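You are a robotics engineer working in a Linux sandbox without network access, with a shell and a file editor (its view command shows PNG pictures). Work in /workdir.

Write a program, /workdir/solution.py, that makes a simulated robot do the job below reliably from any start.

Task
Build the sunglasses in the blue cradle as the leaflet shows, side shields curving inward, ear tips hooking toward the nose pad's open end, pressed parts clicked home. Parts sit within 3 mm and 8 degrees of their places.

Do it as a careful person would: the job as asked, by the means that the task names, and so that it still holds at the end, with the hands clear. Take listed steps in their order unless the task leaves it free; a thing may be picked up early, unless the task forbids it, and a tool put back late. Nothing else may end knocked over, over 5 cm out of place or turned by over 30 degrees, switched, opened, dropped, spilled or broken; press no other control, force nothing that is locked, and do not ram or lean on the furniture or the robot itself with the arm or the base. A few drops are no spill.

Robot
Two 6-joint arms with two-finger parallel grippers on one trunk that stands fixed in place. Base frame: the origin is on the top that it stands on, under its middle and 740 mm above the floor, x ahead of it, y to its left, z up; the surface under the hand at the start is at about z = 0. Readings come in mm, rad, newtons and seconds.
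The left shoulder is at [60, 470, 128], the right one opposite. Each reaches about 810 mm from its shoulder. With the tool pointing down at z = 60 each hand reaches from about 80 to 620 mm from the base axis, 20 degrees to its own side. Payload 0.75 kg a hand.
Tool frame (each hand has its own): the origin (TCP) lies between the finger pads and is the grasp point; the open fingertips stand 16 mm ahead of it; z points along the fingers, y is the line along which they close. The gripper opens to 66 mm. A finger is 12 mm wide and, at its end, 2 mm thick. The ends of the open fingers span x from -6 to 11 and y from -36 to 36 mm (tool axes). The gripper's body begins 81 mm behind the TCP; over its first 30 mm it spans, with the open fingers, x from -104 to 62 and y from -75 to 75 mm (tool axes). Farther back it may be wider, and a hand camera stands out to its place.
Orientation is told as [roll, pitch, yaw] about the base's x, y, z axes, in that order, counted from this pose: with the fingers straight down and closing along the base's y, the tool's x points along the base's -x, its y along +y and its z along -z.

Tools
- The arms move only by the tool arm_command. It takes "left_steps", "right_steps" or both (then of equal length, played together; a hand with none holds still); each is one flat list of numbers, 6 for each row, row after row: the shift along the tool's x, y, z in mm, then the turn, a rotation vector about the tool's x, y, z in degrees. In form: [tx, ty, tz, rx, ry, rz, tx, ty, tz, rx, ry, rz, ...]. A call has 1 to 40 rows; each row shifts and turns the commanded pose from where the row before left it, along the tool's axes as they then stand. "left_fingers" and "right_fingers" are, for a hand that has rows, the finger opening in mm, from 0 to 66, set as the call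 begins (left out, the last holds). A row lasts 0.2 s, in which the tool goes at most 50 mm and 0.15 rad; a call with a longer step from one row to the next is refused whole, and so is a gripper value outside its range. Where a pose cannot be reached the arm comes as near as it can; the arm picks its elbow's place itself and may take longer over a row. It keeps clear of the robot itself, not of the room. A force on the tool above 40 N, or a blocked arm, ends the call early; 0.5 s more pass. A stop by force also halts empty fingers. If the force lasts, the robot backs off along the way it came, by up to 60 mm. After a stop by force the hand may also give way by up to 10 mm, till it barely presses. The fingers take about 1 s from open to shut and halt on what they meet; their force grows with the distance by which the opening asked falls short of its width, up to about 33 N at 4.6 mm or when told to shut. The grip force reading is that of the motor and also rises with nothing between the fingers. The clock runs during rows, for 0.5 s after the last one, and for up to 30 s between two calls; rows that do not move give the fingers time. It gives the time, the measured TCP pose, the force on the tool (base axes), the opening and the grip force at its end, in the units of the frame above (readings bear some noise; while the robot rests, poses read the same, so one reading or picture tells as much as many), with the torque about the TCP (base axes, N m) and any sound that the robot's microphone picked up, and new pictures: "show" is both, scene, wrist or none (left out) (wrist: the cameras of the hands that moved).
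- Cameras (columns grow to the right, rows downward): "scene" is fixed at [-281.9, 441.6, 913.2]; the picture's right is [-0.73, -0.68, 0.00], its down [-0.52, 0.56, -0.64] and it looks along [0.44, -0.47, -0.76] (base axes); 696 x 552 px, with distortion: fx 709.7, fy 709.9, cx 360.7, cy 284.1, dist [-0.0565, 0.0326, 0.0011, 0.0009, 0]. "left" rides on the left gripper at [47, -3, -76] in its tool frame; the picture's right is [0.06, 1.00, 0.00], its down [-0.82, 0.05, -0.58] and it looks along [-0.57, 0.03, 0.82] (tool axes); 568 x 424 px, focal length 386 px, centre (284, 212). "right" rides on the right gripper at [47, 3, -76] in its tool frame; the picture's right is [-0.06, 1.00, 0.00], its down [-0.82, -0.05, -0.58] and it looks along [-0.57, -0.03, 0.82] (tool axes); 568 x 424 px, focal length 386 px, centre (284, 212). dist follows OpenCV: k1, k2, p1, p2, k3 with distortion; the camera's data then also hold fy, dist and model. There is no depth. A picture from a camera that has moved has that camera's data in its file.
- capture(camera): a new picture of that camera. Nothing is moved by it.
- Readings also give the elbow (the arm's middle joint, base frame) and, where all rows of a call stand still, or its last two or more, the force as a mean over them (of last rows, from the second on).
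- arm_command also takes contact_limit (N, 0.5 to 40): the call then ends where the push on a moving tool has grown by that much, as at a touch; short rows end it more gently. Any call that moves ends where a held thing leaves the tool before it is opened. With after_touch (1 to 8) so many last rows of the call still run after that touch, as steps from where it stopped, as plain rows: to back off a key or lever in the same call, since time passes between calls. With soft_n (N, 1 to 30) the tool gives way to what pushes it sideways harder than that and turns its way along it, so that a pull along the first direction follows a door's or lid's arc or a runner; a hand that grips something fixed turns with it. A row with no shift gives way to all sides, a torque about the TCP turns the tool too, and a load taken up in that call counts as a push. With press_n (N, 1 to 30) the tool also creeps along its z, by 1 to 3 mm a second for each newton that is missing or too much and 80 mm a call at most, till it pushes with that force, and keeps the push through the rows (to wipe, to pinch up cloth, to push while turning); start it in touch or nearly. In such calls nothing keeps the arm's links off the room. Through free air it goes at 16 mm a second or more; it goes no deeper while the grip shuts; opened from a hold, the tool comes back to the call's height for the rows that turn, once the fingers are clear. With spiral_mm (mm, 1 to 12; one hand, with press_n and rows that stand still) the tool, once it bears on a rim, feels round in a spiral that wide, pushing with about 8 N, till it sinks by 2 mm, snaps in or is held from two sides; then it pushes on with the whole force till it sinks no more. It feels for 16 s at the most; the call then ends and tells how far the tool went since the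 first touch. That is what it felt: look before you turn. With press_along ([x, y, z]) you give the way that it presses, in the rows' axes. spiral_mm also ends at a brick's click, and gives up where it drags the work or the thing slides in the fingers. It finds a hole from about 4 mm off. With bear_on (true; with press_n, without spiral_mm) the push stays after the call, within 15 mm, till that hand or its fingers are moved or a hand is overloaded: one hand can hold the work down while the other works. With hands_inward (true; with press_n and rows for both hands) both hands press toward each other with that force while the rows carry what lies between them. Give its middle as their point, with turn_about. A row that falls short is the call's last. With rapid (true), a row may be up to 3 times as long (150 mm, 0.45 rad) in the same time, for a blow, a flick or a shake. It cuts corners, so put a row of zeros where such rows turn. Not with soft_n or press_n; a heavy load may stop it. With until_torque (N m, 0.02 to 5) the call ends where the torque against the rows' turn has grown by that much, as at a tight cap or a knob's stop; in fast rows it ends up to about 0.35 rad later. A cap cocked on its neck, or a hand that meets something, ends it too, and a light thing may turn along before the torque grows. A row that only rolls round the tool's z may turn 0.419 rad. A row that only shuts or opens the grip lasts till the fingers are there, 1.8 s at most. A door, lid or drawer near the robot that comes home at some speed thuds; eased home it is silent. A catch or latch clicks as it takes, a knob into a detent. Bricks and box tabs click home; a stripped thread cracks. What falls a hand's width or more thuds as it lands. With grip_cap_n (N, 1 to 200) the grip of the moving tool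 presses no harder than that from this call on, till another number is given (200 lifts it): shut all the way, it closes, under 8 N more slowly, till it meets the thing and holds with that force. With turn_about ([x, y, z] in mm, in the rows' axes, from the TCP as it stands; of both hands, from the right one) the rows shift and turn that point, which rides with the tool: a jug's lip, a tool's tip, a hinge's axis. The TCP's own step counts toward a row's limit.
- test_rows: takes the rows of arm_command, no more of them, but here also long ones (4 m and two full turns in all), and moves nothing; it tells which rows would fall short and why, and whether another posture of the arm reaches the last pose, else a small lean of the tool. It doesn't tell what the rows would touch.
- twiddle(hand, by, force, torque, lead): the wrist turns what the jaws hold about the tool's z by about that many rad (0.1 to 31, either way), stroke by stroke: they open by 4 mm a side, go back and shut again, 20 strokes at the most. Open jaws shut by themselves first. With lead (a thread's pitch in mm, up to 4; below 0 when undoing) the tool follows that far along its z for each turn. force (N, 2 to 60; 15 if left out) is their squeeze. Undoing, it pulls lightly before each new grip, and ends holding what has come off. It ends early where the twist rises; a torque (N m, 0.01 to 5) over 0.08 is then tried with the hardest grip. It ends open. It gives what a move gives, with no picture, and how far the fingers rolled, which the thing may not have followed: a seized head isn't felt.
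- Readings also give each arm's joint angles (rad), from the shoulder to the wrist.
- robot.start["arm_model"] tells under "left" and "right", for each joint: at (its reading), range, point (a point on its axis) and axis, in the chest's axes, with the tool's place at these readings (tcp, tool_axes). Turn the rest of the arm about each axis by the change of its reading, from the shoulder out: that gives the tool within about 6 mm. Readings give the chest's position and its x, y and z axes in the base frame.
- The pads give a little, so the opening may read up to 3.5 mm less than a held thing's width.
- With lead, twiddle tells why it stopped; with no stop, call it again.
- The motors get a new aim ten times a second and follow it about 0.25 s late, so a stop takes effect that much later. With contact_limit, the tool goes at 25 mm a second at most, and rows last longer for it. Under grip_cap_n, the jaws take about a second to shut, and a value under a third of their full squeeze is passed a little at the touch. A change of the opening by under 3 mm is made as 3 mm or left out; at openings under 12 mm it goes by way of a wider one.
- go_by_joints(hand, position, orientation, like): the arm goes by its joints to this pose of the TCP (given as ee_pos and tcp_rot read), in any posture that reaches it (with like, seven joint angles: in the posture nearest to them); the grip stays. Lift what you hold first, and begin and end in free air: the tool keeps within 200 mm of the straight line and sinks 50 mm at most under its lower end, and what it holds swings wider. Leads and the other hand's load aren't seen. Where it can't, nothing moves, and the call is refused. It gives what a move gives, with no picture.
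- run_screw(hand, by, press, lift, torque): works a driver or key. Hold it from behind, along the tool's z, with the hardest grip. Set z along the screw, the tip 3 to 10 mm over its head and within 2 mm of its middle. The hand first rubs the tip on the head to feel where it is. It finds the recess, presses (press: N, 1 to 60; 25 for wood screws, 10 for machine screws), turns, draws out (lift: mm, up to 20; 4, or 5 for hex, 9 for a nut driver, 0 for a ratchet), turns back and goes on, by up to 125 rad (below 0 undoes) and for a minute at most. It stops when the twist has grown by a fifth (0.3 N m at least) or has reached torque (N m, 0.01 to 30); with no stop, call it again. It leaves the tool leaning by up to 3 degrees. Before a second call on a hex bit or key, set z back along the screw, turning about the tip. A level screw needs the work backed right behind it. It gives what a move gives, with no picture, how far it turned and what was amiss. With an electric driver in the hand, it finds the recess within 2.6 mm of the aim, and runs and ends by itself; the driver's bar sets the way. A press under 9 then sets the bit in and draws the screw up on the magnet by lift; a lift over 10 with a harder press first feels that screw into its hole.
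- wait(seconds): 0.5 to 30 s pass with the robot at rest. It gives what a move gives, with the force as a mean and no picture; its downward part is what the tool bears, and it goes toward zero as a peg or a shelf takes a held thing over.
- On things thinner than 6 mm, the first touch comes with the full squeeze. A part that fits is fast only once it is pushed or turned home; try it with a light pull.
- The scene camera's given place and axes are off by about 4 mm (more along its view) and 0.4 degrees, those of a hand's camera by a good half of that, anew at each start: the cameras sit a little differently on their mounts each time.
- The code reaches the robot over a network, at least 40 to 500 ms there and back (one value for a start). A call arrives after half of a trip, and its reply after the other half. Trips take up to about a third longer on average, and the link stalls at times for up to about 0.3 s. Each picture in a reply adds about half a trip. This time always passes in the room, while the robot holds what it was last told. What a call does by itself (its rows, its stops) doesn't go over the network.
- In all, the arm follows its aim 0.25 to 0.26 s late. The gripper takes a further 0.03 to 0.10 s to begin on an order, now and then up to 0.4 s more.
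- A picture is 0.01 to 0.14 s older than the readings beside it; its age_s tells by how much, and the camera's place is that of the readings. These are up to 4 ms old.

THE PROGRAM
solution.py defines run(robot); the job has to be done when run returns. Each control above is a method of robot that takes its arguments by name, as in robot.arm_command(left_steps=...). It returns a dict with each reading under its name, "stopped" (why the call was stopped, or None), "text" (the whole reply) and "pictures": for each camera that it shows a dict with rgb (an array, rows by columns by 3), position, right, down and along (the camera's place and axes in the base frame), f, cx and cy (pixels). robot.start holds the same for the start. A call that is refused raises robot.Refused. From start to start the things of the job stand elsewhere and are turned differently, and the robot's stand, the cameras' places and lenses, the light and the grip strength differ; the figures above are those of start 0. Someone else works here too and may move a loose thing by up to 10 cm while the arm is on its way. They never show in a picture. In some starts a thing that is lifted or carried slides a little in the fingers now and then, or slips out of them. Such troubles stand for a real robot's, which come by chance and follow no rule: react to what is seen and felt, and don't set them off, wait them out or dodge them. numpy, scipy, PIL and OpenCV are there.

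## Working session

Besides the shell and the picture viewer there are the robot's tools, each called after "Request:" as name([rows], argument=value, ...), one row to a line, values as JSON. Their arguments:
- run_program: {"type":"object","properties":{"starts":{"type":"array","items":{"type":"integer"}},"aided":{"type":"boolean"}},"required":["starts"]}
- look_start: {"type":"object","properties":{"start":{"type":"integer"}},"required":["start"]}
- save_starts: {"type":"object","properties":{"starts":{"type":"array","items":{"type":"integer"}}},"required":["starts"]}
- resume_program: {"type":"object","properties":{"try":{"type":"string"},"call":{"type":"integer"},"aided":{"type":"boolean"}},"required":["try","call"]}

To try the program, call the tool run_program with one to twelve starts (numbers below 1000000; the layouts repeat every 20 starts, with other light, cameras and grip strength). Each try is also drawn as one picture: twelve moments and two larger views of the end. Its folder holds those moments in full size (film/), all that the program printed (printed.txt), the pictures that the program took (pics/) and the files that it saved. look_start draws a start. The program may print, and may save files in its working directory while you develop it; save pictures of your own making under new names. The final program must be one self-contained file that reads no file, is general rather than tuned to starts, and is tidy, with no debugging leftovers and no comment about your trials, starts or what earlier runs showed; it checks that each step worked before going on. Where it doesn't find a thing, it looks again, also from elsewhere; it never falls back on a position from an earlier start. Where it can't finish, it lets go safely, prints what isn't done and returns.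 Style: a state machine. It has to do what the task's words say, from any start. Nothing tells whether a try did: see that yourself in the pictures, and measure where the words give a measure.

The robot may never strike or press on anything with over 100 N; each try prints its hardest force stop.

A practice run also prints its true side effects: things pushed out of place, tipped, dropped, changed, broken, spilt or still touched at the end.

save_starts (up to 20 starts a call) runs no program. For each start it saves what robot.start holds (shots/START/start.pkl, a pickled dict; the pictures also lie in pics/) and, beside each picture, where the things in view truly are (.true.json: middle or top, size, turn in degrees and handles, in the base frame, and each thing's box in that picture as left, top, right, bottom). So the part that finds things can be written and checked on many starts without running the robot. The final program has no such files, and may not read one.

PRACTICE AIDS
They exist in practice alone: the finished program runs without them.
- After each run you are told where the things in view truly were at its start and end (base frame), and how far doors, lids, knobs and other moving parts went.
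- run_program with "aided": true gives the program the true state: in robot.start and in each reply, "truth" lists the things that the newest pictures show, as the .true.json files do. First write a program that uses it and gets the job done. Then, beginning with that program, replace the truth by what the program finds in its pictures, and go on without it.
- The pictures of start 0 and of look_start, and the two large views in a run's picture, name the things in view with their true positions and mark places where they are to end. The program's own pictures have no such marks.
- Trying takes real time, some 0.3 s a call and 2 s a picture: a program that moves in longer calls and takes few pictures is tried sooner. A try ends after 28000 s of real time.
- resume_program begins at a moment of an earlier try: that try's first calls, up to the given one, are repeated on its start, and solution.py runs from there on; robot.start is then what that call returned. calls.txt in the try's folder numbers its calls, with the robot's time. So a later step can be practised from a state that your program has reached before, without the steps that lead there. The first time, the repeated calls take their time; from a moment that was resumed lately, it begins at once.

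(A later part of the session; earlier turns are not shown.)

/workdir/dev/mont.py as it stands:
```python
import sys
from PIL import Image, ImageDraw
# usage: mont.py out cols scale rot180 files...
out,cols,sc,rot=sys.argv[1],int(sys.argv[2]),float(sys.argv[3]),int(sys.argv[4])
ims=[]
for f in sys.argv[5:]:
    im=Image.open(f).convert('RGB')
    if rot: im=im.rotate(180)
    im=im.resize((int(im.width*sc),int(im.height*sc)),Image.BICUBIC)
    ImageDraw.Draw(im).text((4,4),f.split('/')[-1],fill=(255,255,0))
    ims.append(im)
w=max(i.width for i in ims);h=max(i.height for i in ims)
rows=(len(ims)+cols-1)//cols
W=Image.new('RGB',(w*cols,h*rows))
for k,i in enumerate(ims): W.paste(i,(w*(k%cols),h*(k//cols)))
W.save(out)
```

Request:
run_program(starts=[22,25,26,27,28,29,30,31,34,36,37,39], aided=true)

```text
start 22: the program ran to its end; ended at 879 s after 667 calls; force stops 0; side effects: none; picture: runs/032_start22/film.png
truly, at the start (base frame, mm): black side shield middle [90.0, 270.0, 20.0], turned -45.0 degrees; black side shield middle [301.0, -198.0, 7.0], turned -34.0 degrees; brown lens middle [120.0, 200.0, 23.0], turned -90.0 degrees; red temple arm middle [230.0, -63.0, 59.0], turned -90.0 degrees; yellow ear tip middle [222.0, 275.0, 39.0], turned -90.0 degrees; brown lens middle [120.0, -60.0, 23.0], turned -90.0 degrees; blue temple arm middle [230.0, 207.0, 59.0], turned -90.0 degrees; green ear tip middle [222.0, -135.0, 39.0], turned -90.0 degrees; orange nose pad middle [127.0, -159.0, 14.0], turned 20.0 degrees; sunglasses leaflet middle [421.0, 122.0, 133.0], turned -91.0 degrees; white frame front middle [195.0, 70.0, 24.0], turned -90.0 degrees; sunglasses board middle [175.0, 70.0, 17.0], turned -90.0 degrees
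truly, at the end (base frame, mm): black side shield middle [197.0, 134.0, 41.0], turned 91.0 degrees; black side shield middle [199.0, 8.0, 41.0], turned -90.0 degrees; brown lens middle [194.0, 105.0, 23.0], turned -103.0 degrees; red temple arm middle [197.0, 137.0, 71.0], turned -88.0 degrees; yellow ear tip middle [189.0, 137.0, 130.0], turned -89.0 degrees; brown lens middle [195.0, 37.0, 23.0], turned -90.0 degrees; blue temple arm middle [199.0, 5.0, 71.0], turned -90.0 degrees; green ear tip middle [191.0, 4.0, 130.0], turned -89.0 degrees; orange nose pad middle [193.0, 71.0, 30.0], turned -90.0 degrees; sunglasses leaflet middle [421.0, 122.0, 133.0], turned -91.0 degrees; white frame front middle [194.0, 71.0, 24.0], turned -89.0 degrees; sunglasses board middle [174.0, 70.0, 17.0], turned -90.0 degrees
The sunglasses are built.

start 25: the program ran to its end; ended at 699 s after 466 calls; force stops 0; side effects: none; picture: runs/032_start25/film.png
truly, at the start (base frame, mm): black side shield middle [262.0, 220.0, 20.0], turned -82.0 degrees; black side shield middle [107.0, -271.0, 20.0], turned -161.0 degrees; brown lens middle [120.0, 100.0, 23.0], turned -90.0 degrees; red temple arm middle [230.0, -163.0, 59.0], turned -90.0 degrees; yellow ear tip middle [222.0, 175.0, 39.0], turned -90.0 degrees; brown lens middle [120.0, -160.0, 23.0], turned -90.0 degrees; blue temple arm middle [230.0, 107.0, 59.0], turned -90.0 degrees; green ear tip middle [222.0, -235.0, 39.0], turned -90.0 degrees; orange nose pad middle [199.0, -179.0, 14.0], turned 2.0 degrees; white frame front middle [195.0, -30.0, 24.0], turned -90.0 degrees; sunglasses leaflet middle [482.0, -20.0, 133.0], turned -99.0 degrees; sunglasses board middle [175.0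, -30.0, 17.0], turned -90.0 degrees
truly, at the end (base frame, mm): black side shield middle [262.0, 220.0, 20.0], turned -82.0 degrees; black side shield middle [107.0, -271.0, 20.0], turned -161.0 degrees; brown lens middle [195.0, 3.0, 23.0], turned -89.0 degrees; red temple arm middle [230.0, -163.0, 59.0], turned -90.0 degrees; yellow ear tip middle [222.0, 175.0, 39.0], turned -90.0 degrees; brown lens middle [195.0, -65.0, 23.0], turned -89.0 degrees; blue temple arm middle [230.0, 107.0, 59.0], turned -90.0 degrees; green ear tip middle [222.0, -235.0, 39.0], turned -90.0 degrees; orange nose pad middle [197.0, -178.0, 14.0], turned -8.0 degrees; white frame front middle [195.0, -31.0, 24.0], turned -90.0 degrees; sunglasses board middle [175.0, -30.0, 17.0], turned -90.0 degrees
nose pad: the fingers did not close on it
nose pad: the fingers did not close on it
nose pad: the fingers did not close on it
nose pad: the fingers did not close on it
nose pad: the fingers did not close on it
nose pad: the fingers did not close on it
nose pad: the fingers did not close on it
nose pad: the fingers did not close on it
nose pad: the fingers did not close on it
nose pad: the fingers did not close on it
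Not done: nose pad, red temple, blue temple, left shield, right shield, yellow ear tip, green ear tip

start 26: the program ran to its end; ended at 589 s after 370 calls; force stops 0; side effects: none; picture: runs/032_start26/film.png
truly, at the start (base frame, mm): black side shield middle [55.0, 249.0, 9.0], turned -50.0 degrees; black side shield middle [69.0, -261.0, 9.0], turned -117.0 degrees; brown lens middle [120.0, 150.0, 23.0], turned -90.0 degrees; red temple arm middle [230.0, -113.0, 59.0], turned -90.0 degrees; yellow ear tip middle [222.0, 225.0, 39.0], turned -90.0 degrees; brown lens middle [120.0, -110.0, 23.0], turned -90.0 degrees; blue temple arm middle [230.0, 157.0, 59.0], turned -90.0 degrees; green ear tip middle [222.0, -185.0, 39.0], turned -90.0 degrees; orange nose pad middle [278.0, 179.0, 13.0], turned 103.0 degrees
truly, at the end (base frame, mm): black side shield middle [55.0, 249.0, 9.0], turned -140.0 degrees; black side shield middle [69.0, -261.0, 9.0], turned -117.0 degrees; brown lens middle [195.0, 54.0, 23.0], turned -90.0 degrees; red temple arm middle [198.0, 86.0, 71.0], turned -90.0 degrees; yellow ear tip middle [222.0, 225.0, 39.0], turned -90.0 degrees; brown lens middle [195.0, -14.0, 23.0], turned -91.0 degrees; blue temple arm middle [199.0, -46.0, 71.0], turned -90.0 degrees; green ear tip middle [222.0, -185.0, 39.0], turned -90.0 degrees; orange nose pad middle [193.0, 20.0, 30.0], turned -90.0 degrees; white frame front middle [195.0, 20.0, 24.0], turned -90.0 degrees; sunglasses board middle [175.0, 20.0, 17.0], turned -90.0 degrees; sunglasses leaflet middle [461.0, -22.0, 133.0], turned -81.0 degrees
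left lens: a move ended early: stopped in row 14 (left hand): the arm was blocked (upper arm on something outside); the commanded pose is now the measured one
left shield: a move ended early: out of reach
left shield: a move ended early: out of reach
left shield: a move ended early: out of reach
left shield: a move ended early: out of reach
left shield: a move ended early: out of reach
left shield: a move ended early: out of reach
left shield: a move ended early: out of reach
left shield: a move ended early: out of reach
left shield: a move ended early: out of reach
left shield: a move ended early: out of reach
left shield: a move ended early: out of reach
left shield: a move ended early: out of reach
left shield: a move ended early: out of reach
Not done: left shield, right shield, yellow ear tip, green ear tip

start 27: the program ran to its end; ended at 812 s after 655 calls; force stops 0; side effects: none; picture: runs/032_start27/film.png
truly, at the start (base frame, mm): black side shield middle [153.0, 273.0, 20.0], turned 100.0 degrees; black side shield middle [152.0, -155.0, 20.0], turned 54.0 degrees; brown lens middle [120.0, 200.0, 23.0], turned -90.0 degrees; red temple arm middle [230.0, -63.0, 59.0], turned -90.0 degrees; yellow ear tip middle [222.0, 275.0, 39.0], turned -90.0 degrees; brown lens middle [120.0, -60.0, 23.0], turned -90.0 degrees; blue temple arm middle [230.0, 207.0, 59.0], turned -90.0 degrees; green ear tip middle [222.0, -135.0, 39.0], turned -90.0 degrees; orange nose pad middle [69.0, 293.0, 12.0], turned 78.0 degrees; sunglasses leaflet middle [464.0, -54.0, 133.0], turned -105.0 degrees
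truly, at the end (base frame, mm): black side shield middle [198.0, 134.0, 41.0], turned 91.0 degrees; black side shield middle [200.0, 8.0, 41.0], turned -89.0 degrees; brown lens middle [194.0, 105.0, 23.0], turned -77.0 degrees; red temple arm middle [198.0, 137.0, 71.0], turned -91.0 degrees; yellow ear tip middle [190.0, 137.0, 130.0], turned -90.0 degrees; brown lens middle [195.0, 37.0, 23.0], turned -79.0 degrees; blue temple arm middle [199.0, 4.0, 71.0], turned -90.0 degrees; green ear tip middle [191.0, 4.0, 130.0], turned -89.0 degrees; orange nose pad middle [193.0, 71.0, 30.0], turned -89.0 degrees; white frame front middle [195.0, 71.0, 24.0], turned -89.0 degrees; sunglasses board middle [175.0, 70.0, 17.0], turned -90.0 degrees; sunglasses leaflet middle [464.0, -54.0, 133.0], turned -105.0 degrees
nose pad: a move ended early: out of reach
nose pad: a move ended early: out of reach
The sunglasses are built.

start 28: the program ran to its end; ended at 949 s after 432 calls; force stops 0; side effects: none; picture: runs/032_start28/film.png
truly, at the start (base frame, mm): black side shield middle [187.0, 77.0, 20.0], turned -86.0 degrees; brown lens middle [120.0, 100.0, 23.0], turned -90.0 degrees; red temple arm middle [230.0, -163.0, 59.0], turned -90.0 degrees; yellow ear tip middle [222.0, 175.0, 39.0], turned -90.0 degrees; brown lens middle [120.0, -160.0, 23.0], turned -90.0 degrees; blue temple arm middle [230.0, 107.0, 59.0], turned -90.0 degrees; green ear tip middle [222.0, -235.0, 39.0], turned -90.0 degrees; orange nose pad middle [224.0, 231.0, 9.0], turned -14.0 degrees; sunglasses leaflet middle [421.0, -113.0, 133.0], turned -84.0 degrees
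truly, at the end (base frame, mm): black side shield middle [186.0, 77.0, 20.0], turned -86.0 degrees; brown lens middle [194.0, 4.0, 23.0], turned -92.0 degrees; yellow ear tip middle [221.0, 175.0, 39.0], turned -90.0 degrees; brown lens middle [194.0, -64.0, 23.0], turned -95.0 degrees; blue temple arm middle [230.0, 107.0, 59.0], turned -90.0 degrees; orange nose pad middle [341.0, 475.0, 9.0], turned 71.0 degrees; sunglasses leaflet middle [421.0, -113.0, 133.0], turned -84.0 degrees; white frame front middle [194.0, -30.0, 24.0], turned -90.0 degrees; sunglasses board middle [175.0, -30.0, 17.0], turned -90.0 degrees
nose pad: it is not in its place
nose pad: it is not found
nose pad: it is not found
nose pad: it is not found
nose pad: it is not found
nose pad: it is not found
nose pad: it is not found
nose pad: it is not found
nose pad: there is no way to grip it
Not done: nose pad, red temple, blue temple, left shield, right shield, yellow ear tip, green ear tip

start 29: the program ran to its end; ended at 1020 s after 669 calls; force stops 0; side effects: none; picture: runs/032_start29/film.png
truly, at the start (base frame, mm): black side shield middle [299.0, -29.0, 9.0], turned 36.0 degrees; black side shield middle [287.0, -133.0, 17.0], turned -148.0 degrees; brown lens middle [120.0, 100.0, 23.0], turned -90.0 degrees; red temple arm middle [230.0, -163.0, 59.0], turned -90.0 degrees; yellow ear tip middle [222.0, 175.0, 39.0], turned -90.0 degrees; brown lens middle [120.0, -160.0, 23.0], turned -90.0 degrees; blue temple arm middle [230.0, 107.0, 59.0], turned -90.0 degrees; green ear tip middle [222.0, -235.0, 39.0], turned -90.0 degrees; orange nose pad middle [272.0, 80.0, 14.0], turned -143.0 degrees; sunglasses leaflet middle [443.0, -43.0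, 133.0], turned -96.0 degrees; white frame front middle [195.0, -30.0, 24.0], turned -90.0 degrees; sunglasses board middle [175.0, -30.0, 17.0], turned -90.0 degrees
truly, at the end (base frame, mm): black side shield middle [199.0, 32.0, 41.0], turned 89.0 degrees; black side shield middle [198.0, -93.0, 41.0], turned -90.0 degrees; brown lens middle [195.0, 4.0, 23.0], turned -89.0 degrees; red temple arm middle [199.0, 36.0, 71.0], turned -92.0 degrees; yellow ear tip middle [191.0, 36.0, 130.0], turned -89.0 degrees; brown lens middle [195.0, -64.0, 23.0], turned -90.0 degrees; blue temple arm middle [199.0, -96.0, 71.0], turned -90.0 degrees; green ear tip middle [190.0, -97.0, 130.0], turned -90.0 degrees; orange nose pad middle [193.0, -30.0, 30.0], turned -90.0 degrees; sunglasses leaflet middle [443.0, -43.0, 133.0], turned -96.0 degrees; white frame front middle [195.0, -30.0, 24.0], turned -90.0 degrees; sunglasses board middle [175.0, -30.0, 17.0], turned -90.0 degrees
The sunglasses are built.

start 30: the program ran to its end; ended at 895 s after 674 calls; force stops 0; side effects: none; picture: runs/032_start30/film.png
truly, at the start (base frame, mm): black side shield middle [191.0, 108.0, 20.0], turned -154.0 degrees; black side shield middle [84.0, 4.0, 20.0], turned -4.0 degrees; brown lens middle [120.0, 100.0, 23.0], turned -90.0 degrees; red temple arm middle [230.0, -163.0, 59.0], turned -90.0 degrees; yellow ear tip middle [222.0, 175.0, 39.0], turned -90.0 degrees; brown lens middle [120.0, -160.0, 23.0], turned -90.0 degrees; blue temple arm middle [230.0, 107.0, 59.0], turned -90.0 degrees; green ear tip middle [222.0, -235.0, 39.0], turned -90.0 degrees; orange nose pad middle [270.0, 192.0, 14.0], turned 159.0 degrees; sunglasses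 leaflet middle [495.0, -135.0, 133.0], turned -111.0 degrees
truly, at the end (base frame, mm): black side shield middle [198.0, 33.0, 41.0], turned 91.0 degrees; black side shield middle [201.0, -92.0, 41.0], turned -89.0 degrees; brown lens middle [195.0, 4.0, 23.0], turned -89.0 degrees; red temple arm middle [198.0, 36.0, 71.0], turned -89.0 degrees; yellow ear tip middle [190.0, 36.0, 130.0], turned -89.0 degrees; brown lens middle [196.0, -64.0, 23.0], turned -88.0 degrees; blue temple arm middle [200.0, -96.0, 71.0], turned -89.0 degrees; green ear tip middle [192.0, -96.0, 130.0], turned -92.0 degrees; orange nose pad middle [194.0, -30.0, 30.0], turned -89.0 degrees; sunglasses leaflet middle [495.0, -135.0, 133.0], turned -111.0 degrees; white frame front middle [195.0, -30.0, 24.0], turned -89.0 degrees; sunglasses board middle [175.0, -30.0, 17.0], turned -90.0 degrees
The sunglasses are built.

start 31: the program ran to its end; ended at 910 s after 712 calls; force stops 0; side effects: none; picture: runs/032_start31/film.png
truly, at the start (base frame, mm): black side shield middle [197.0, 123.0, 20.0], turned 172.0 degrees; black side shield middle [190.0, -169.0, 20.0], turned 173.0 degrees; brown lens middle [120.0, 100.0, 23.0], turned -90.0 degrees; red temple arm middle [230.0, -163.0, 59.0], turned -90.0 degrees; yellow ear tip middle [222.0, 175.0, 39.0], turned -90.0 degrees; brown lens middle [120.0, -160.0, 23.0], turned -90.0 degrees; blue temple arm middle [230.0, 107.0, 59.0], turned -90.0 degrees; orange nose pad middle [253.0, 56.0, 14.0], turned -35.0 degrees; white frame front middle [195.0, -30.0, 24.0], turned -90.0 degrees; sunglasses board middle [175.0, -30.0, 17.0], turned -90.0 degrees; sunglasses leaflet middle [463.0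, -136.0, 133.0], turned -94.0 degrees; stock box board middle [385.0, -50.0, -206.0], turned -90.0 degrees
truly, at the end (base frame, mm): black side shield middle [200.0, 34.0, 41.0], turned 89.0 degrees; black side shield middle [199.0, -92.0, 41.0], turned -91.0 degrees; brown lens middle [196.0, 5.0, 23.0], turned -89.0 degrees; red temple arm middle [200.0, 38.0, 71.0], turned -88.0 degrees; yellow ear tip middle [191.0, 38.0, 130.0], turned -90.0 degrees; brown lens middle [196.0, -63.0, 23.0], turned -90.0 degrees; blue temple arm middle [200.0, -95.0, 71.0], turned -90.0 degrees; green ear tip middle [191.0, -95.0, 130.0], turned -90.0 degrees; orange nose pad middle [194.0, -28.0, 30.0], turned -91.0 degrees; sunglasses leaflet middle [463.0, -136.0, 133.0], turned -94.0 degrees; white frame front middle [196.0, -29.0, 24.0], turned -90.0 degrees; brown divider middle [365.0, -452.0, -187.0], turned 0.0 degrees; sunglasses board middle [175.0, -29.0, 17.0], turned -90.0 degrees
right shield: the fingers met something on the way down
right shield: the fingers met something on the way down
right shield: the fingers met something on the way down
right shield: the fingers met something on the way down
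The sunglasses are built.

start 34: the program ran to its end; ended at 589 s after 404 calls; force stops 0; side effects: none; picture: runs/032_start34/film.png
truly, at the start (base frame, mm): black side shield middle [134.0, 221.0, 20.0], turned -37.0 degrees; black side shield middle [147.0, -274.0, 20.0], turned 64.0 degrees; brown lens middle [120.0, 100.0, 23.0], turned -90.0 degrees; red temple arm middle [230.0, -163.0, 59.0], turned -90.0 degrees; yellow ear tip middle [222.0, 175.0, 39.0], turned -90.0 degrees; brown lens middle [120.0, -160.0, 23.0], turned -90.0 degrees; blue temple arm middle [230.0, 107.0, 59.0], turned -90.0 degrees; green ear tip middle [222.0, -235.0, 39.0], turned -90.0 degrees; orange nose pad middle [235.0, -126.0, 14.0], turned 93.0 degrees; white frame front middle [195.0, -30.0, 24.0], turned -90.0 degrees; sunglasses board middle [175.0, -30.0, 17.0], turned -90.0 degrees; sunglasses leaflet middle [513.0, 7.0, 133.0], turned -84.0 degrees
truly, at the end (base frame, mm): black side shield middle [134.0, 221.0, 20.0], turned -37.0 degrees; black side shield middle [147.0, -274.0, 20.0], turned 64.0 degrees; brown lens middle [195.0, 4.0, 23.0], turned -89.0 degrees; red temple arm middle [199.0, 36.0, 71.0], turned -89.0 degrees; yellow ear tip middle [222.0, 175.0, 39.0], turned -90.0 degrees; brown lens middle [195.0, -64.0, 23.0], turned -90.0 degrees; blue temple arm middle [199.0, -96.0, 71.0], turned -91.0 degrees; green ear tip middle [222.0, -235.0, 39.0], turned -90.0 degrees; orange nose pad middle [194.0, -30.0, 30.0], turned -91.0 degrees; white frame front middle [195.0, -30.0, 24.0], turned -90.0 degrees; sunglasses board middle [175.0, -30.0, 17.0], turned -90.0 degrees; sunglasses leaflet middle [513.0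, 7.0, 133.0], turned -84.0 degrees
left lens: a move ended early: stopped in row 17 (left hand): the arm was blocked (upper arm on something outside); the commanded pose is now the measured one
left shield: a move ended early: out of reach
left shield: a move ended early: out of reach
left shield: a move ended early: out of reach
left shield: a move ended early: out of reach
left shield: a move ended early: out of reach
left shield: a move ended early: stopped in row 1 (left hand): the arm was blocked (hand on the other arm); the commanded pose is now the measured one
left shield: a move ended early: out of reach
left shield: a move ended early: out of reach
left shield: a move ended early: out of reach
left shield: a move ended early: out of reach
left shield: a move ended early: out of reach
left shield: a move ended early: out of reach
left shield: a move ended early: out of reach
Not done: left shield, right shield, yellow ear tip, green ear tip

start 36: the program ran to its end; ended at 894 s after 671 calls; force stops 0; side effects: none; picture: runs/032_start36/film.png
truly, at the start (base frame, mm): black side shield middle [299.0, -66.0, 9.0], turned -171.0 degrees; black side shield middle [158.0, -273.0, 20.0], turned -48.0 degrees; brown lens middle [120.0, 100.0, 23.0], turned -90.0 degrees; red temple arm middle [230.0, -163.0, 59.0], turned -90.0 degrees; yellow ear tip middle [222.0, 175.0, 39.0], turned -90.0 degrees; brown lens middle [120.0, -160.0, 23.0], turned -90.0 degrees; blue temple arm middle [230.0, 107.0, 59.0], turned -90.0 degrees; green ear tip middle [222.0, -235.0, 39.0], turned -90.0 degrees; orange nose pad middle [135.0, 47.0, 14.0], turned -52.0 degrees; white frame front middle [195.0, -30.0, 24.0], turned -90.0 degrees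; sunglasses board middle [175.0, -30.0, 17.0], turned -90.0 degrees; sunglasses leaflet middle [507.0, -44.0, 133.0], turned -98.0 degrees
truly, at the end (base frame, mm): black side shield middle [199.0, 34.0, 41.0], turned 90.0 degrees; black side shield middle [198.0, -92.0, 41.0], turned -90.0 degrees; brown lens middle [195.0, 4.0, 23.0], turned -90.0 degrees; red temple arm middle [199.0, 37.0, 71.0], turned -92.0 degrees; yellow ear tip middle [191.0, 37.0, 130.0], turned -90.0 degrees; brown lens middle [195.0, -64.0, 23.0], turned -91.0 degrees; blue temple arm middle [199.0, -96.0, 71.0], turned -92.0 degrees; green ear tip middle [190.0, -96.0, 130.0], turned -90.0 degrees; orange nose pad middle [193.0, -30.0, 30.0], turned -90.0 degrees; white frame front middle [195.0, -30.0, 24.0], turned -90.0 degrees; sunglasses board middle [175.0, -30.0, 17.0], turned -90.0 degrees
The sunglasses are built.

start 37: the program ran to its end; ended at 1136 s after 852 calls; force stops 0; side effects: none; picture: runs/032_start37/film.png
truly, at the start (base frame, mm): black side shield middle [241.0, 291.0, 9.0], turned -82.0 degrees; black side shield middle [272.0, 106.0, 20.0], turned -129.0 degrees; brown lens middle [120.0, 150.0, 23.0], turned -90.0 degrees; red temple arm middle [230.0, -113.0, 59.0], turned -90.0 degrees; yellow ear tip middle [222.0, 225.0, 39.0], turned -90.0 degrees; brown lens middle [120.0, -110.0, 23.0], turned -90.0 degrees; blue temple arm middle [230.0, 157.0, 59.0], turned -90.0 degrees; green ear tip middle [222.0, -185.0, 39.0], turned -90.0 degrees; orange nose pad middle [221.0, 189.0, 14.0], turned -95.0 degrees; sunglasses leaflet middle [452.0, 67.0, 133.0], turned -78.0 degrees
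truly, at the end (base frame, mm): black side shield middle [199.0, 82.0, 41.0], turned 91.0 degrees; black side shield middle [199.0, -43.0, 41.0], turned -90.0 degrees; brown lens middle [195.0, 54.0, 23.0], turned -88.0 degrees; red temple arm middle [199.0, 86.0, 71.0], turned -89.0 degrees; yellow ear tip middle [190.0, 86.0, 130.0], turned -88.0 degrees; brown lens middle [195.0, -14.0, 23.0], turned -87.0 degrees; blue temple arm middle [199.0, -46.0, 71.0], turned -90.0 degrees; green ear tip middle [191.0, -47.0, 130.0], turned -90.0 degrees; orange nose pad middle [194.0, 19.0, 30.0], turned -88.0 degrees; sunglasses leaflet middle [452.0, 67.0, 133.0], turned -78.0 degrees; white frame front middle [195.0, 20.0, 24.0], turned -90.0 degrees; sunglasses board middle [175.0, 20.0, 17.0], turned -90.0 degrees
nose pad: the fingers did not close on it
nose pad: the fingers did not close on it
nose pad: the fingers did not close on it
nose pad: the fingers did not close on it
nose pad: the fingers did not close on it
nose pad: the fingers did not close on it
The sunglasses are built.

start 39: the program ran to its end; ended at 901 s after 402 calls; force stops 0; side effects: none; picture: runs/032_start39/film.png
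truly, at the start (base frame, mm): black side shield middle [215.0, 343.0, 9.0], turned -161.0 degrees; black side shield middle [100.0, -9.0, 20.0], turned -112.0 degrees; brown lens middle [120.0, 200.0, 23.0], turned -90.0 degrees; red temple arm middle [230.0, -63.0, 59.0], turned -90.0 degrees; yellow ear tip middle [222.0, 275.0, 39.0], turned -90.0 degrees; brown lens middle [120.0, -60.0, 23.0], turned -90.0 degrees; blue temple arm middle [230.0, 207.0, 59.0], turned -90.0 degrees; green ear tip middle [222.0, -135.0, 39.0], turned -90.0 degrees; orange nose pad middle [106.0, 325.0, 12.0], turned -1.0 degrees
truly, at the end (base frame, mm): black side shield middle [215.0, 343.0, 9.0], turned -161.0 degrees; black side shield middle [100.0, -9.0, 20.0], turned -112.0 degrees; brown lens middle [195.0, 105.0, 23.0], turned -89.0 degrees; red temple arm middle [230.0, -63.0, 59.0], turned -90.0 degrees; yellow ear tip middle [222.0, 275.0, 39.0], turned -90.0 degrees; brown lens middle [195.0, 37.0, 23.0], turned -78.0 degrees; blue temple arm middle [230.0, 207.0, 59.0], turned -90.0 degrees; green ear tip middle [222.0, -135.0, 39.0], turned -90.0 degrees; orange nose pad middle [109.0, 328.0, 11.0], turned -15.0 degrees; white frame front middle [195.0, 71.0, 24.0], turned -90.0 degrees; sunglasses board middle [175.0, 70.0, 17.0], turned -90.0 degrees; sunglasses leaflet middle [468.0, 34.0, 133.0], turned -102.0 degrees
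left lens: a move ended early: stopped in row 5 (left hand): the arm was blocked (upper arm on something outside); the commanded pose is now the measured one
nose pad: a move ended early: stopped in row 17 (left hand): the arm was blocked (upper arm on something outside); the commanded pose is now the measured one
nose pad: the fingers did not close on it
nose pad: it is not where it was
nose pad: a move ended early: stopped in row 17 (left hand): the arm was blocked (upper arm on something outside); the commanded pose is now the measured one
nose pad: a move ended early: stopped in row 17 (left hand): the arm was blocked (upper arm on something outside); the commanded pose is now the measured one
nose pad: a move ended early: stopped in row 5 (left hand): the arm was blocked (upper arm on something outside); the commanded pose is now the measured one
nose pad: a move ended early: stopped in row 5 (left hand): the arm was blocked (upper arm on something outside); the commanded pose is now the measured one
nose pad: a move ended early: stopped in row 5 (left hand): the arm was blocked (upper arm on something outside); the commanded pose is now the measured one
nose pad: a move ended early: stopped in row 5 (left hand): the arm was blocked (upper arm on something outside); the commanded pose is now the measured one
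nose pad: a move ended early: stopped in row 5 (left hand): the arm was blocked (upper arm on something outside); the commanded pose is now the measured one
Not done: nose pad, red temple, blue temple, left shield, right shield, yellow ear tip, green ear tip
```

```bash
cd /workdir; for s in 26 34 39; do echo "#### $s"; L=runs/032_start$s/log.txt; n=$(grep -n 'blocked' $L | head -1 | cut -d: -f1); sed -n "$((n-6)),$((n+8))p" $L | cut -c1-260; done; for s in 26 34; do echo "#### $s"; L=runs/032_start$s/log.txt; n=$(grep -n 'out of reach' $L | head -1 | cut -d: -f1); sed -n "$((n-14)),$((n+22))p" $L | cut -c1-260; done
```

```text
#### 26
 sightings orange [array([282., 177., 13.])]
 recognise orange [0, 9] 2 lead 0.18 (array([281.11, 176.5 , 12.82]), 'tilt 32 yaw -163')
 sightings black [array([60., 252., 12.]), array([69., -258., 12.]), array([227., -103., 17.])]
 grip 66 -> 65.9
 travel left to [8. 282. 139.] err [-1.2 -0.4 2.5]
 pic 11 L True [(0, 0.92, 86)] board [196.24 19.11] -0.6 frame [0.01 -0.15 0.03]
!! left lens: a move ended early: stopped in row 14 (left hand): the arm was blocked (upper arm on something outside); the commanded pose is now the measured one
== recover [left lens] t=74 call=27 cpu=7 wall=14:48:23
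== choose [left lens] t=74 call=27 cpu=7 wall=14:48:23
 reply ['the left upper arm leant on something, up to 16 N', 'hardest press of base, trunk or arm so far: 46 N', 'stops so far: 1']
 anchor lag [-5.1 -1.01 -2.87 -0.26 -0.85 0.66]
 anchored True [-3.51 -1.16 -4.75 0.26 -1.25 0.37]
 travel left to [260. 400. 230.] err [2.7 -1.8 4.8]
 plan left pinch [1. 0. 0.] 42 tilt 0>0 cost 3.0 
== pick [left lens] t=80 call=28 cpu=8 wall=14:48:28
#### 34
 recognise orange [9] 2 lead 0.16 (array([237.27, -125.66, 13.94]), 'tilt 3 yaw -177')
 sightings black [array([135., 220., 15.]), array([777., -431., 9.]), array([150., -270., 18.])]
 travel right to [260. -400. 230.] err [0.2 -0.9 2.3]
 grip 66 -> 66.1
 travel left to [76. 234. 142.] err [-0.7 -2.7 2.6]
 pic 11 L True [(0, 1.0, 148)] board [198. -29.28] 0.0 frame [0.09 0.07 -0.02]
!! left lens: a move ended early: stopped in row 17 (left hand): the arm was blocked (upper arm on something outside); the commanded pose is now the measured one
== recover [left lens] t=73 call=28 cpu=7 wall=14:47:37
== choose [left lens] t=73 call=28 cpu=7 wall=14:47:37
 reply ['the left upper arm leant on something, up to 19 N', 'hardest press of base, trunk or arm so far: 39 N', 'stops so far: 1']
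 anchor lag [-1.63 1.02 -4.02 -0.12 -0.91 -0.26]
 anchored True [-0.96 0. -3.56 0.05 -0.85 -0.15]
 travel left to [260. 400. 230.] err [1.4 -0.6 0.4]
 plan left pinch [1. 0. 0.] 42 tilt 0>0 cost 3.4 
== pick [left lens] t=78 call=29 cpu=8 wall=14:47:43
#### 39
== find [left lens] t=50 call=20 cpu=3 wall=14:47:52
 sightings orange [array([99., 329., 9.])]
 grip 66 -> 66.0
 reply ['the left upper arm leant on something, up to 18 N']
 travel left to [-1. 354. 237.] err [-2.5 1.2 1.8]
 pic 9 L True [(0, 1.0, 239)] board [193.28 70.76] 0.7 frame [0.07 0.04 -0.13]
!! left lens: a move ended early: stopped in row 5 (left hand): the arm was blocked (upper arm on something outside); the commanded pose is now the measured one
== recover [left lens] t=59 call=23 cpu=4 wall=14:48:02
== choose [left lens] t=59 call=23 cpu=4 wall=14:48:02
 reply ['the left upper arm leant on something, up to 18 N', 'hardest press of base, trunk or arm so far: 42 N', 'stops so far: 1']
 anchor lag [-4.99 0.61 -3.56 -0.35 -1.36 -0.14]
 anchored True [-3.15 -0.34 -3.43 -0.01 -0.84 -0.24]
 travel left to [260. 400. 230.] err [0.8 -0.4 3.5]
 plan left pinch [1. 0. 0.] 42 tilt 0>0 cost 2.7 
== pick [left lens] t=64 call=24 cpu=4 wall=14:48:08
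#### 26
 reply ['hardest press of base, trunk or arm so far: 46 N', 'stops so far: 1']
 reply ['hardest press of base, trunk or arm so far: 46 N', 'stops so far: 1']
 reply ['hardest press of base, trunk or arm so far: 46 N', 'stops so far: 1']
 reply ['hardest press of base, trunk or arm so far: 46 N', 'stops so far: 1']
 reply ['hardest press of base, trunk or arm so far: 46 N', 'stops so far: 1']
 reply ['hardest press of base, trunk or arm so far: 46 N', 'stops so far: 1']
 reply ['hardest press of base, trunk or arm so far: 46 N', 'stops so far: 1']
 reply ['hardest press of base, trunk or arm so far: 46 N', 'stops so far: 1']
 rise 100 n 8 worst [0.3 0.93] gap 27.7
== check [blue temple] t=570 call=353 cpu=28 wall=14:58:33
== choose [blue temple] t=570 call=353 cpu=28 wall=14:58:33
== survey [left shield] t=570 call=353 cpu=28 wall=14:58:33
 reply ['hardest press of base, trunk or arm so far: 46 N', 'stops so far: 1']
 grip 66 -> 65.7
!! left shield: a move ended early: out of reach
== recover [left shield] t=575 call=355 cpu=28 wall=14:58:38
!! left shield: a move ended early: out of reach
== recover [left shield] t=576 call=356 cpu=28 wall=14:58:39
!! left shield: a move ended early: out of reach
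== recover [left shield] t=577 call=357 cpu=28 wall=14:58:40
!! left shield: a move ended early: out of reach
== recover [left shield] t=578 call=358 cpu=28 wall=14:58:42
!! left shield: a move ended early: out of reach
== recover [left shield] t=580 call=359 cpu=28 wall=14:58:43
!! left shield: a move ended early: out of reach
== recover [left shield] t=581 call=360 cpu=28 wall=14:58:44
!! left shield: a move ended early: out of reach
== recover [left shield] t=582 call=361 cpu=28 wall=14:58:45
!! left shield: a move ended early: out of reach
== recover [left shield] t=583 call=362 cpu=28 wall=14:58:46
!! left shield: a move ended early: out of reach
== recover [left shield] t=584 call=363 cpu=28 wall=14:58:47
!! left shield: a move ended early: out of reach
== recover [left shield] t=585 call=364 cpu=28 wall=14:58:48
!! left shield: a move ended early: out of reach
== recover [left shield] t=586 call=365 cpu=28 wall=14:58:49
!! left shield: a move ended early: out of reach
#### 34
 reply ['hardest press of base, trunk or arm so far: 39 N', 'stops so far: 1']
 reply ['hardest press of base, trunk or arm so far: 39 N', 'stops so far: 1']
 reply ['hardest press of base, trunk or arm so far: 39 N', 'stops so far: 1']
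 reply ['hardest press of base, trunk or arm so far: 39 N', 'stops so far: 1']
 reply ['hardest press of base, trunk or arm so far: 39 N', 'stops so far: 1']
 reply ['hardest press of base, trunk or arm so far: 39 N', 'stops so far: 1']
 reply ['hardest press of base, trunk or arm so far: 39 N', 'stops so far: 1']
 reply ['hardest press of base, trunk or arm so far: 39 N', 'stops so far: 1']
 rise 90 n 9 worst [0.92 1.93] gap 27.9
== check [blue temple] t=546 call=366 cpu=27 wall=14:57:40
== choose [blue temple] t=546 call=366 cpu=27 wall=14:57:40
== survey [left shield] t=546 call=366 cpu=27 wall=14:57:40
 reply ['hardest press of base, trunk or arm so far: 39 N', 'stops so far: 1']
 grip 66 -> 65.9
!! left shield: a move ended early: out of reach
== recover [left shield] t=551 call=368 cpu=27 wall=14:57:44
 reply ['hardest press of base, trunk or arm so far: 39 N', 'stops so far: 1']
 reply ['hardest press of base, trunk or arm so far: 39 N', 'stops so far: 1']
 reply ['hardest press of base, trunk or arm so far: 39 N', 'stops so far: 1']
 reply ['hardest press of base, trunk or arm so far: 39 N', 'stops so far: 1']
 reply ['hardest press of base, trunk or arm so far: 39 N', 'stops so far: 1']
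 reply ['hardest press of base, trunk or arm so far: 39 N', 'stops so far: 1']
!! left shield: a move ended early: out of reach
== recover [left shield] t=558 call=375 cpu=27 wall=14:57:51
 reply ['hardest press of base, trunk or arm so far: 39 N', 'stops so far: 1']
 reply ['hardest press of base, trunk or arm so far: 39 N', 'stops so far: 1']
!! left shield: a move ended early: out of reach
== recover [left shield] t=561 call=378 cpu=27 wall=14:57:54
 reply ['hardest press of base, trunk or arm so far: 39 N', 'stops so far: 1']
 reply ['hardest press of base, trunk or arm so far: 39 N', 'stops so far: 1']
!! left shield: a move ended early: out of reach
== recover [left shield] t=565 call=381 cpu=27 wall=14:57:58
 reply ['hardest press of base, trunk or arm so far: 39 N', 'stops so far: 1']
 reply ['hardest press of base, trunk or arm so far: 39 N', 'stops so far: 1']
!! left shield: a move ended early: out of reach
== recover [left shield] t=568 call=384 cpu=27 wall=14:58:02
 reply ['hardest press of base, trunk or arm so far: 39 N', 'stops so far: 1']
```

```bash
cd /workdir; for s in 25 37; do echo "#### $s"; L=runs/032_start$s/log.txt; n=$(grep -n 'did not close' $L | head -1 | cut -d: -f1); sed -n "$((n-14)),$((n+2))p" $L | cut -c1-260;  grep 'grip 0' $L | tr '\n' ' '; done; echo "### 28"; L=runs/032_start28/log.txt; grep -n 'recognise orange' $L; n=$(grep -n 'pick \[nose' $L | head -1 | cut -d: -f1); sed -n "$((n-1)),$((n+75))p" $L | cut -c1-260
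```

```text
#### 25
 travel right to [260. -400. 230.] err [0.5 0.3 2.8]
 plan right pinch [0. 1. 0.] 22 tilt 12>14 cost 6.8 REST
== pick [nose pad] t=240 call=166 cpu=26 wall=14:51:39
 grip 38 -> 38.0
 travel right to [201. -187. 152.] err [-0.3 3.1 4.6]
 lower left -0.2 err [0.65 -0.6 ] rot [0.32 -0.22 0.05] n 0 F [1.2 0.2 5.5] gap 38.0
 pic 31 R True [(0, 0.99, 643)] board [195.92 -27.45] 0.8 frame [-0.26 -0.29 -0.08]
 track orange moved [-0.28 -0.28 0.09] [0.03 0.12 0.19] at [4.36 -140. 9.01] out 0.76/0.76 filled 1.00
 lower left 3.8 err [0.79 -0.5 ] rot [-0.03 0.02 -0.5 ] n 8 F [1.3 0.7 5.4] gap 38.0
 pic 32 R True [(0, 0.97, 553)] board [195.84 -27.3 ] 0.8 frame [-0.33 -0.28 -0.05]
 track orange moved [0.07 -0.09 -0.31] [-0.51 -0.28 -0.16] at [4.46 -140.14 8.62] out 0.92/0.96 filled 1.00
 lower left -0.1 err [-0.13 0.32] rot [-0.36 -0.01 -0.33] n 5 F [0. 1.6 5.3] gap 38.0
 grip 0 -> 18.2
 grip 38 -> 38.0
!! nose pad: the fingers did not close on it
== recover [nose pad] t=275 call=186 cpu=27 wall=14:52:10
 rise 110 n 9 worst [1.45 1.39] gap 38.0
 grip 0 -> 40.6  grip 0 -> 0.0  grip 0 -> 40.6  grip 0 -> 0.0  grip 0 -> 18.2  grip 0 -> 17.5  grip 0 -> 17.5  grip 0 -> 17.5  grip 0 -> 17.8  grip 0 -> 18.5  grip 0 -> 17.5  grip 0 -> 17.5  grip 0 -> 17.5  grip 0 -> 17.5 #### 37
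 travel right to [260. -400. 230.] err [0.6 0.6 0.2]
 plan left pinch [0. 1. 0.] 22 tilt 32>22 cost 9.0 REST
== pick [nose pad] t=234 call=162 cpu=25 wall=14:51:46
 grip 33 -> 33.0
 travel left to [194. 187. 158.] err [0.9 -1.9 3.7]
 lower left 0.6 err [0.52 0.63] rot [-0.81 -0.11 0.23] n 0 F [-1.5 -2.2 5.8] gap 33.0
 pic 31 L True [(0, 0.94, 211)] board [190.35 17.79] 0.0 frame [0.09 -0.39 0.52]
 track orange moved [-0.18 0.11 0.06] [0.18 1.62 0.48] at [36.11 168.46 8.85] out 0.65/0.65 filled 1.00
 lower left 1.0 err [-1.19 0.5 ] rot [0.17 0.44 -0.32] n 10 F [0. -2.4 5.3] gap 33.0
 pic 32 L True [(0, 0.94, 128)] board [190.39 17.76] 0.0 frame [0.09 -0.38 0.52]
 track orange moved [-0.04 -0.12 0.25] [-0.02 -0.28 -0.37] at [36.09 168.26 9.15] out 0.94/0.95 filled 1.00
 lower left 0.2 err [0.44 0.47] rot [0.04 -0.01 -0.13] n 4 F [-0.4 -2.3 4.4] gap 33.0
 grip 0 -> 17.9
 grip 33 -> 32.8
!! nose pad: the fingers did not close on it
== recover [nose pad] t=271 call=183 cpu=26 wall=14:52:20
 rise 110 n 10 worst [0.92 1.68] gap 32.8
 grip 0 -> 40.6  grip 0 -> 0.0  grip 0 -> 40.6  grip 0 -> 0.0  grip 0 -> 17.9  grip 0 -> 18.2  grip 0 -> 17.9  grip 0 -> 17.1  grip 0 -> 17.4  grip 0 -> 17.1  grip 0 -> 10.1  grip 0 -> 0.0  grip 0 -> 10.9  grip 0 -> 10.9  grip 0 -> 47.9  grip 0 -> 10.1  grip 0 -> 10.1  grip 0 -> 8.1  grip 0 -> 8.1 ### 28
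37: recognise orange [0, 9] 2 lead 0.04 (array([229.6 , 229.07, 8.62]), 'tilt 90 yaw 166')
41: recognise orange [0, 9] 3 lead 0.03 (array([229.73, 229.17, 9.03]), 'tilt 90 yaw 166')
45: recognise orange [0, 9] 4 lead 0.05 (array([230.16, 228.38, 8.98]), 'tilt 89 yaw 166')
49: recognise orange [0, 9] 5 lead 0.04 (array([230.23, 228.45, 8.99]), 'tilt 89 yaw 166')
203: recognise orange [9] 2 lead 0.05 (array([146.83, 157.92, 24.42]), 'tilt 90 yaw 172')
207: recognise orange [9] 3 lead 0.07 (array([146.74, 157.97, 24.62]), 'tilt 91 yaw 170')
211: recognise orange [9] 4 lead 0.06 (array([146.4 , 158.02, 24.52]), 'tilt 91 yaw 163')
215: recognise orange [9] 5 lead 0.06 (array([146.52, 158.01, 24.52]), 'tilt 90 yaw 169')
265: recognise orange [18, 24] 2 lead 0.04 None
505: recognise orange [0] 2 lead 0.52 (array([327.85, 90.05, 11.25]), 'tilt 107 yaw -64')
 plan left pinch [0. 0. 1.] 11 tilt 39>48 cost 14.1 REST
== pick [nose pad] t=332 call=169 cpu=41 wall=14:52:48
 grip 18 -> 18.0
 travel left to [209. 234. 68.] err [-0.4 -3.7 4. ]
 lower left 0.3 err [-0.32 0.2 ] rot [-0.55 -0.03 -0.25] n 0 F [-0.6 -1.6 5.7] gap 18.0
 pic 34 L True [(0, 1.0, 49)] board [202.91 -32.2 ] 0.4 frame [-0.27 0.17 0.43]
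 track orange moved [-1. 0.51 0.06] [-0.01 0.89 -0.33] at [20.06 257.89 7.69] out 0.32/0.38 filled 0.99
 lower left 2.8 err [-1.64 -0.94] rot [-0.14 0.72 -0.23] n 3 F [-0.6 -1.2 4.8] gap 18.0
 pic 35 L True [(0, 1.0, 46)] board [202.86 -32.2 ] 0.4 frame [-0.27 0.17 0.43]
 track orange moved [0.55 -0.27 -0.21] [0.33 0.67 0.83] at [20.64 257.48 7.57] out 0.32/0.36 filled 1.00
 lower left -0.4 err [-1.03 0.02] rot [0.35 0.49 -0.25] n 6 F [-0.3 -1.9 4. ] gap 18.0
 grip 0 -> 7.8
== lift [nose pad] t=364 call=184 cpu=42 wall=14:53:17
 pic 36 L True [(0, 1.0, 33)] board [202.78 -32.17] 0.5 frame [-0.27 0.17 0.43]
 track orange moved [-0.36 0.21 1.03] [-1.22 -3.26 2.08] at [20.79 257.7 7.63] out 0.63/0.66 filled 1.00
 track orange moved [-0.16 0.25 2.38] [-1.93 -10.03 2.17] at [21.28 257.68 7.92] out 0.61/0.61 filled 1.00
 rise 30 n 4 worst [1.46 1.54] gap 7.8
 pic 37 L True [(0, 1.0, 37)] board [202.76 -32.36] 0.5 frame [-0.27 0.17 0.43]
 track orange moved [0.23 0.19 1.7 ] [1.16 -0.95 0.27] at [19.48 256.49 36.78] out 0.74/0.80 filled 0.98
== carry [nose pad] t=372 call=190 cpu=43 wall=14:53:33
 travel left to [147. 162. 91.] err [1.8 -3.3 3.9]
== set_down [nose pad] t=381 call=192 cpu=43 wall=14:53:48
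 lower left 1.5 err [-0.72 -0.15] rot [-0.4 0.17 -0.33] n 2 F [1.9 -0.1 5. ] gap 7.8
 pic 38 L True [(0, 0.87, 191)] board [202.99 -32.57] 0.5 frame [0.22 -0.3 0.51]
 track orange moved [-0.05 -0.4 -0.33] [0.34 -1.07 0.5 ] at [-51.1 186.97 49.31] out 0.49/0.65 filled 0.99
 track orange moved [1.69 3.41 -0.76] [15.55 -8.42 -1.72] at [-50.56 188.51 47.86] out 0.85/0.85 filled 1.00
 lower left 0.2 err [-0.28 0.61] rot [-15.57 8.67 -0.14] n 7 F [-0.7 0.4 4.8] gap 7.8
 grip 27 -> 26.9
 rise 40 n 4 worst [2.34 1.77] gap 26.9
 grip 66 -> 66.0
 travel left to [87. 174. 150.] err [-0.5 -2.6 5.4]
 pic 39 L True [(0, 0.93, 361)] board [203.64 -32.48] 0.4 frame [0.13 0.13 0.63]
 travel left to [174. 238. 135.] err [0.7 -1.8 3.6]
 pic 40 L True [(0, 0.95, 569)] board [203.47 -32.31] 0.5 frame [-0.01 0.2 0.53]
 sightings orange [array([148., 157., 24.])]
 recognise orange [9] 2 lead 0.05 (array([146.83, 157.92, 24.42]), 'tilt 90 yaw 172')
 travel left to [91. 93. 135.] err [-0.1 -3.1 6.4]
 pic 41 L True [(0, 0.82, 165)] board [203.46 -32.36] 0.5 frame [-0.06 0.04 0.44]
 sightings orange [array([147., 158., 24.])]
 recognise orange [9] 3 lead 0.07 (array([146.74, 157.97, 24.62]), 'tilt 91 yaw 170')
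 travel left to [258. 149. 176.] err [1.3 -1.3 7.8]
 pic 42 L True [(0, 0.93, 293)] board [203.15 -32.27] 0.5 frame [-0.13 0.14 0.49]
 sightings orange [array([146., 158., 25.])]
 recognise orange [9] 4 lead 0.06 (array([146.4 , 158.02, 24.52]), 'tilt 91 yaw 163')
 travel left to [136. 174. 163.] err [0.5 -1.4 5. ]
 pic 43 L True [(0, 0.96, 260)] board [203.22 -32.26] 0.5 frame [-0.13 0.13 0.49]
 sightings orange [array([147., 158., 25.])]
 recognise orange [9] 5 lead 0.06 (array([146.52, 158.01, 24.52]), 'tilt 90 yaw 169')
== choose [nose pad] t=461 call=219 cpu=60 wall=14:55:32
 travel left to [260. 400. 230.] err [1.4 0.4 3.2]
 plan left pinch [0. 1. 0.] 12.1 tilt 50>40 cost 9.1 
== pick [nose pad] t=470 call=220 cpu=60 wall=14:55:39
 grip 28.1 -> 27.9
 travel left to [135. 164. 91.] err [-0.5 -3.4 4.3]
 lower left -0.0 err [0.37 0.39] rot [-0.68 0.32 0.2 ] n 0 F [-1.3 -0.8 3.8] gap 27.9
 pic 44 L True [(0, 0.92, 148)] board [203.13 -32.1 ] 0.5 frame [-0.11 0.14 0.49]
 track orange moved [0.23 -0.13 -0.1 ] [0.2 0.19 0.24] at [-48.28 188.22 33.3 ] out 0.96/0.96 filled 0.99
 lower left 2.2 err [-0.74 -0.14] rot [-0. 0.42 -0.32] n 3 F [-1.5 -0.4 3.7] gap 27.9
 pic 45 L True [(0, 0.86, 81)] board [203.1 -32.07] 0.5 frame [-0.12 0.14 0.49]
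 track orange moved [0.06 -0.06 0.08] [-0.02 0.03 -0.05] at [-48.21 188.15 33.37] out 1.00/1.00 filled 1.00
 lower left 0.5 err [0.57 0.42] rot [-0.01 0.41 0.06] n 5 F [-2.3 -0.4 3.2] gap 27.9
 grip 0 -> 9.9
== lift [nose pad] t=496 call=234 cpu=61 wall=14:56:04
 pic 46 L True [(0, 0.96, 26)] board [203.1 -32.11] 0.5 frame [-0.12 0.14 0.49]
 track orange moved [0.16 -0.06 -0.18] [0.24 -0.01 0.65] at [-48.18 188.46 33.17] out 0.71/0.78 filled 1.00
 track orange moved [0.31 -0.13 -0.53] [0.46 0.06 0.88] at [-48.01 188.38 32.8 ] out 0.74/0.77 filled 1.00
 rise 30 n 4 worst [1. 1.] gap 9.9
 pic 47 L True [(0, 0.88, 104)] board [202.81 -31.89] 0.5 frame [-0.12 0.14 0.49]
 track orange moved [-0.17 0.05 -2.21] [-0.31 -0.05 -0.45] at [-48.49 187.02 59.44] out 0.76/0.83 filled 1.00
== carry [nose pad] t=504 call=240 cpu=62 wall=14:56:21
 travel left to [217. -31. 88.] err [0.3 -2.9 10. ]
== insert [nose pad] t=513 call=242 cpu=62 wall=14:56:34
 lower left 1.3 err [0.11 0.89] rot [-0.27 -0.15 -0.49] n 2 F [2.7 -5.1 2.8] gap 9.9
 pic 48 L True [(0, 0.91, 254)] board [202.88 -31.85] 0.5 frame [-0.29 0.45 0.44]
 track orange moved [-1.69 0.3 0.95] [1.06 2.45 -1.65] at [7.47 -1.2 47.04] out 0.58/0.67 filled 0.99
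 track orange moved [-4.37 0.21 -0.21] [1.23 4.04 -1.72] at [4.62 -1.23 45.65] out 0.67/0.78 filled 0.99
 lower left -6.2 err [0.02 -1.14] rot [-1.45 -0.92 -0.47] n 1 F [12.2 -21.9 -1.7] gap 11.6
```

```bash
cd /workdir; L=runs/032_start28/log.txt; n=$(grep -n 'insert \[nose' $L | head -1 | cut -d: -f1); sed -n "$((n+5)),$((n+50))p" $L | cut -c1-330; grep -n 'sightings orange' $L | tail -12; cd runs/032_start28; python3 ../../dev/mont.py /tmp/m.jpg 3 0.55 0 o035_1orange.jpg o038_2orange.jpg o045_1orange.jpg o047_1orange.jpg o048_1orange.jpg o049_1orange.jpg o050_1orange.jpg
```

```text
 lower left -6.2 err [0.02 -1.14] rot [-1.45 -0.92 -0.47] n 1 F [12.2 -21.9 -1.7] gap 11.6
 pic 49 L True [(0, 0.87, 215)] board [202.76 -31.89] 0.5 frame [-0.18 0.53 0.48]
 track orange moved [-1.08 0.12 0.58] [1.1 -0.95 -1.06] at [8.74 0.97 28.39] out 0.49/0.57 filled 1.00
 track orange moved [-3.85 -0.19 -0.78] [0.4 0.22 -0.95] at [5.86 0.65 26.85] out 0.52/0.59 filled 1.00
 lower left -2.8 err [-1.23 -0.99] rot [-1.28 2.37 -0.96] n 0 F [8.5 -15.9 -2.5] gap 12.2
 steps 
 lower left -1.0 err [-0.26 0.12] rot [-0.03 3.24 -2.69] n 18 F [-3.8 13.8 5.8] gap 12.2
 steps -1.2,-0.9,-4.0/-0 -1.5,-0.1,-3.7/-0 -1.6,0.1,-2.0/2 -1.6,0.2,-2.0/2 -1.6,0.3,-1.9/4 -1.5,0.2,-1.9/4 -1.5,0.2,-1.8/6 -1.4,0.2,-1.6/5 -1.4,0.2,-1.5/7 -1.4,0.1,-1.5/7 -1.4,0.0,-1.4/8 -1.4,-0.1,-1.5/4 -1.4,-0.1,-1.3/10 -1.5,0.2,-1.2/11 -1.4,0.2,-1.2/11 -1.0,0.2,-0.7/13 -0.5,0.0,1.0/13 -0.3,0.1,1.0/6
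 lower left -1.0 err [-0.26 0.12] rot [-0.03 3.24 -2.69] n 0 F [-3.8 13.8 5.8] gap 12.2
 grip 18.1 -> 18.4
 rise 40 n 6 worst [9.62 1.72] gap 17.0
== check [nose pad] t=550 call=272 cpu=64 wall=14:58:06
 pic 50 L True [(0, 0.84, 282)] board [202.94 -32.22] 0.4 frame [-0.57 0.06 0.37]
 track orange NONE moved [0. 0. 0.] [0. 0. 0.] at [7.5 -0. 24. ] out 0.09/0.11 filled 0.00
 travel left to [260. 400. 230.] err [0.5 -0.2 3.3]
 grip 66 -> 66.0
 travel right to [101. -53. 257.] err [1.4 1.5 9.4]
 pic 51 R True [(0, 0.91, 661)] board [203.1 -32.03] 0.4 frame [-0.43 0.08 0.37]
 travel right to [245. -173. 231.] err [0.2 0.4 6.8]
 pic 52 R True [(0, 0.91, 690)] board [202.39 -31.63] 0.2 frame [-0.42 0.05 0.35]
 sightings orange []
 recognise orange [18, 24] 2 lead 0.04 None
!! nose pad: it is not in its place
== recover [nose pad] t=578 call=280 cpu=68 wall=14:58:50
== choose [nose pad] t=578 call=280 cpu=68 wall=14:58:50
== survey [nose pad] t=578 call=280 cpu=68 wall=14:58:50
 grip 66 -> 66.0
 travel right to [180. -52. 260.] err [-1.1 0.3 8.5]
 pic 53 R True [(0, 0.96, 650)] board [202.48 -31.52] 0.3 frame [-0.43 0.08 0.36]
 travel right to [169. -246. 260.] err [-0.5 -0.6 3.4]
 pic 54 R True [(0, 0.97, 318)] board [202.52 -31.15] 0.2 frame [-0.41 0.06 0.37]
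 reply ['heard: thud']
 grip 66 -> 66.0
 travel left to [196. 97. 260.] err [-0.6 -0.7 7.7]
 pic 55 L True [(0, 0.96, 482)] board [202.3 -31.14] 0.2 frame [-0.37 0.06 0.36]
 travel left to [153. 280. 260.] err [-0. 0.8 3.3]
 pic 56 L True [(0, 1.0, 76)] board [202.26 -31.27] 0.3 frame [-0.37 0.06 0.36]
 grip 66 -> 66.0
 travel right to [206. -185. 251.] err [0.7 1.1 6.9]
 pic 57 R True [(0, 0.93, 412)] board [202.34 -31.24] 0.3 frame [-0.38 0.06 0.35]
 travel right to [85. -108. 155.] err [-0.6 1.9 4.8]
 pic 58 R True [(0, 0.88, 449)] board [202.85 -31.04] 0.3 frame [-0.38 0.06 0.35]
 travel right to [260. -400. 230.] err [0.3 0.2 2.5]
 grip 66 -> 66.0
 travel left to [207. 163. 251.] err [-0.2 -1. 5.7]
 pic 59 L True [(0, 0.92, 347)] board [202.84 -31.02] 0.3 frame [-0.39 0.07 0.35]
210: sightings orange [array([146., 158., 25.])]
214: sightings orange [array([147., 158., 25.])]
264: sightings orange []
295: sightings orange []
324: sightings orange []
353: sightings orange []
382: sightings orange []
411: sightings orange []
440: sightings orange []
469: sightings orange []
498: sightings orange [array([309., 94., 15.])]
504: sightings orange []
```

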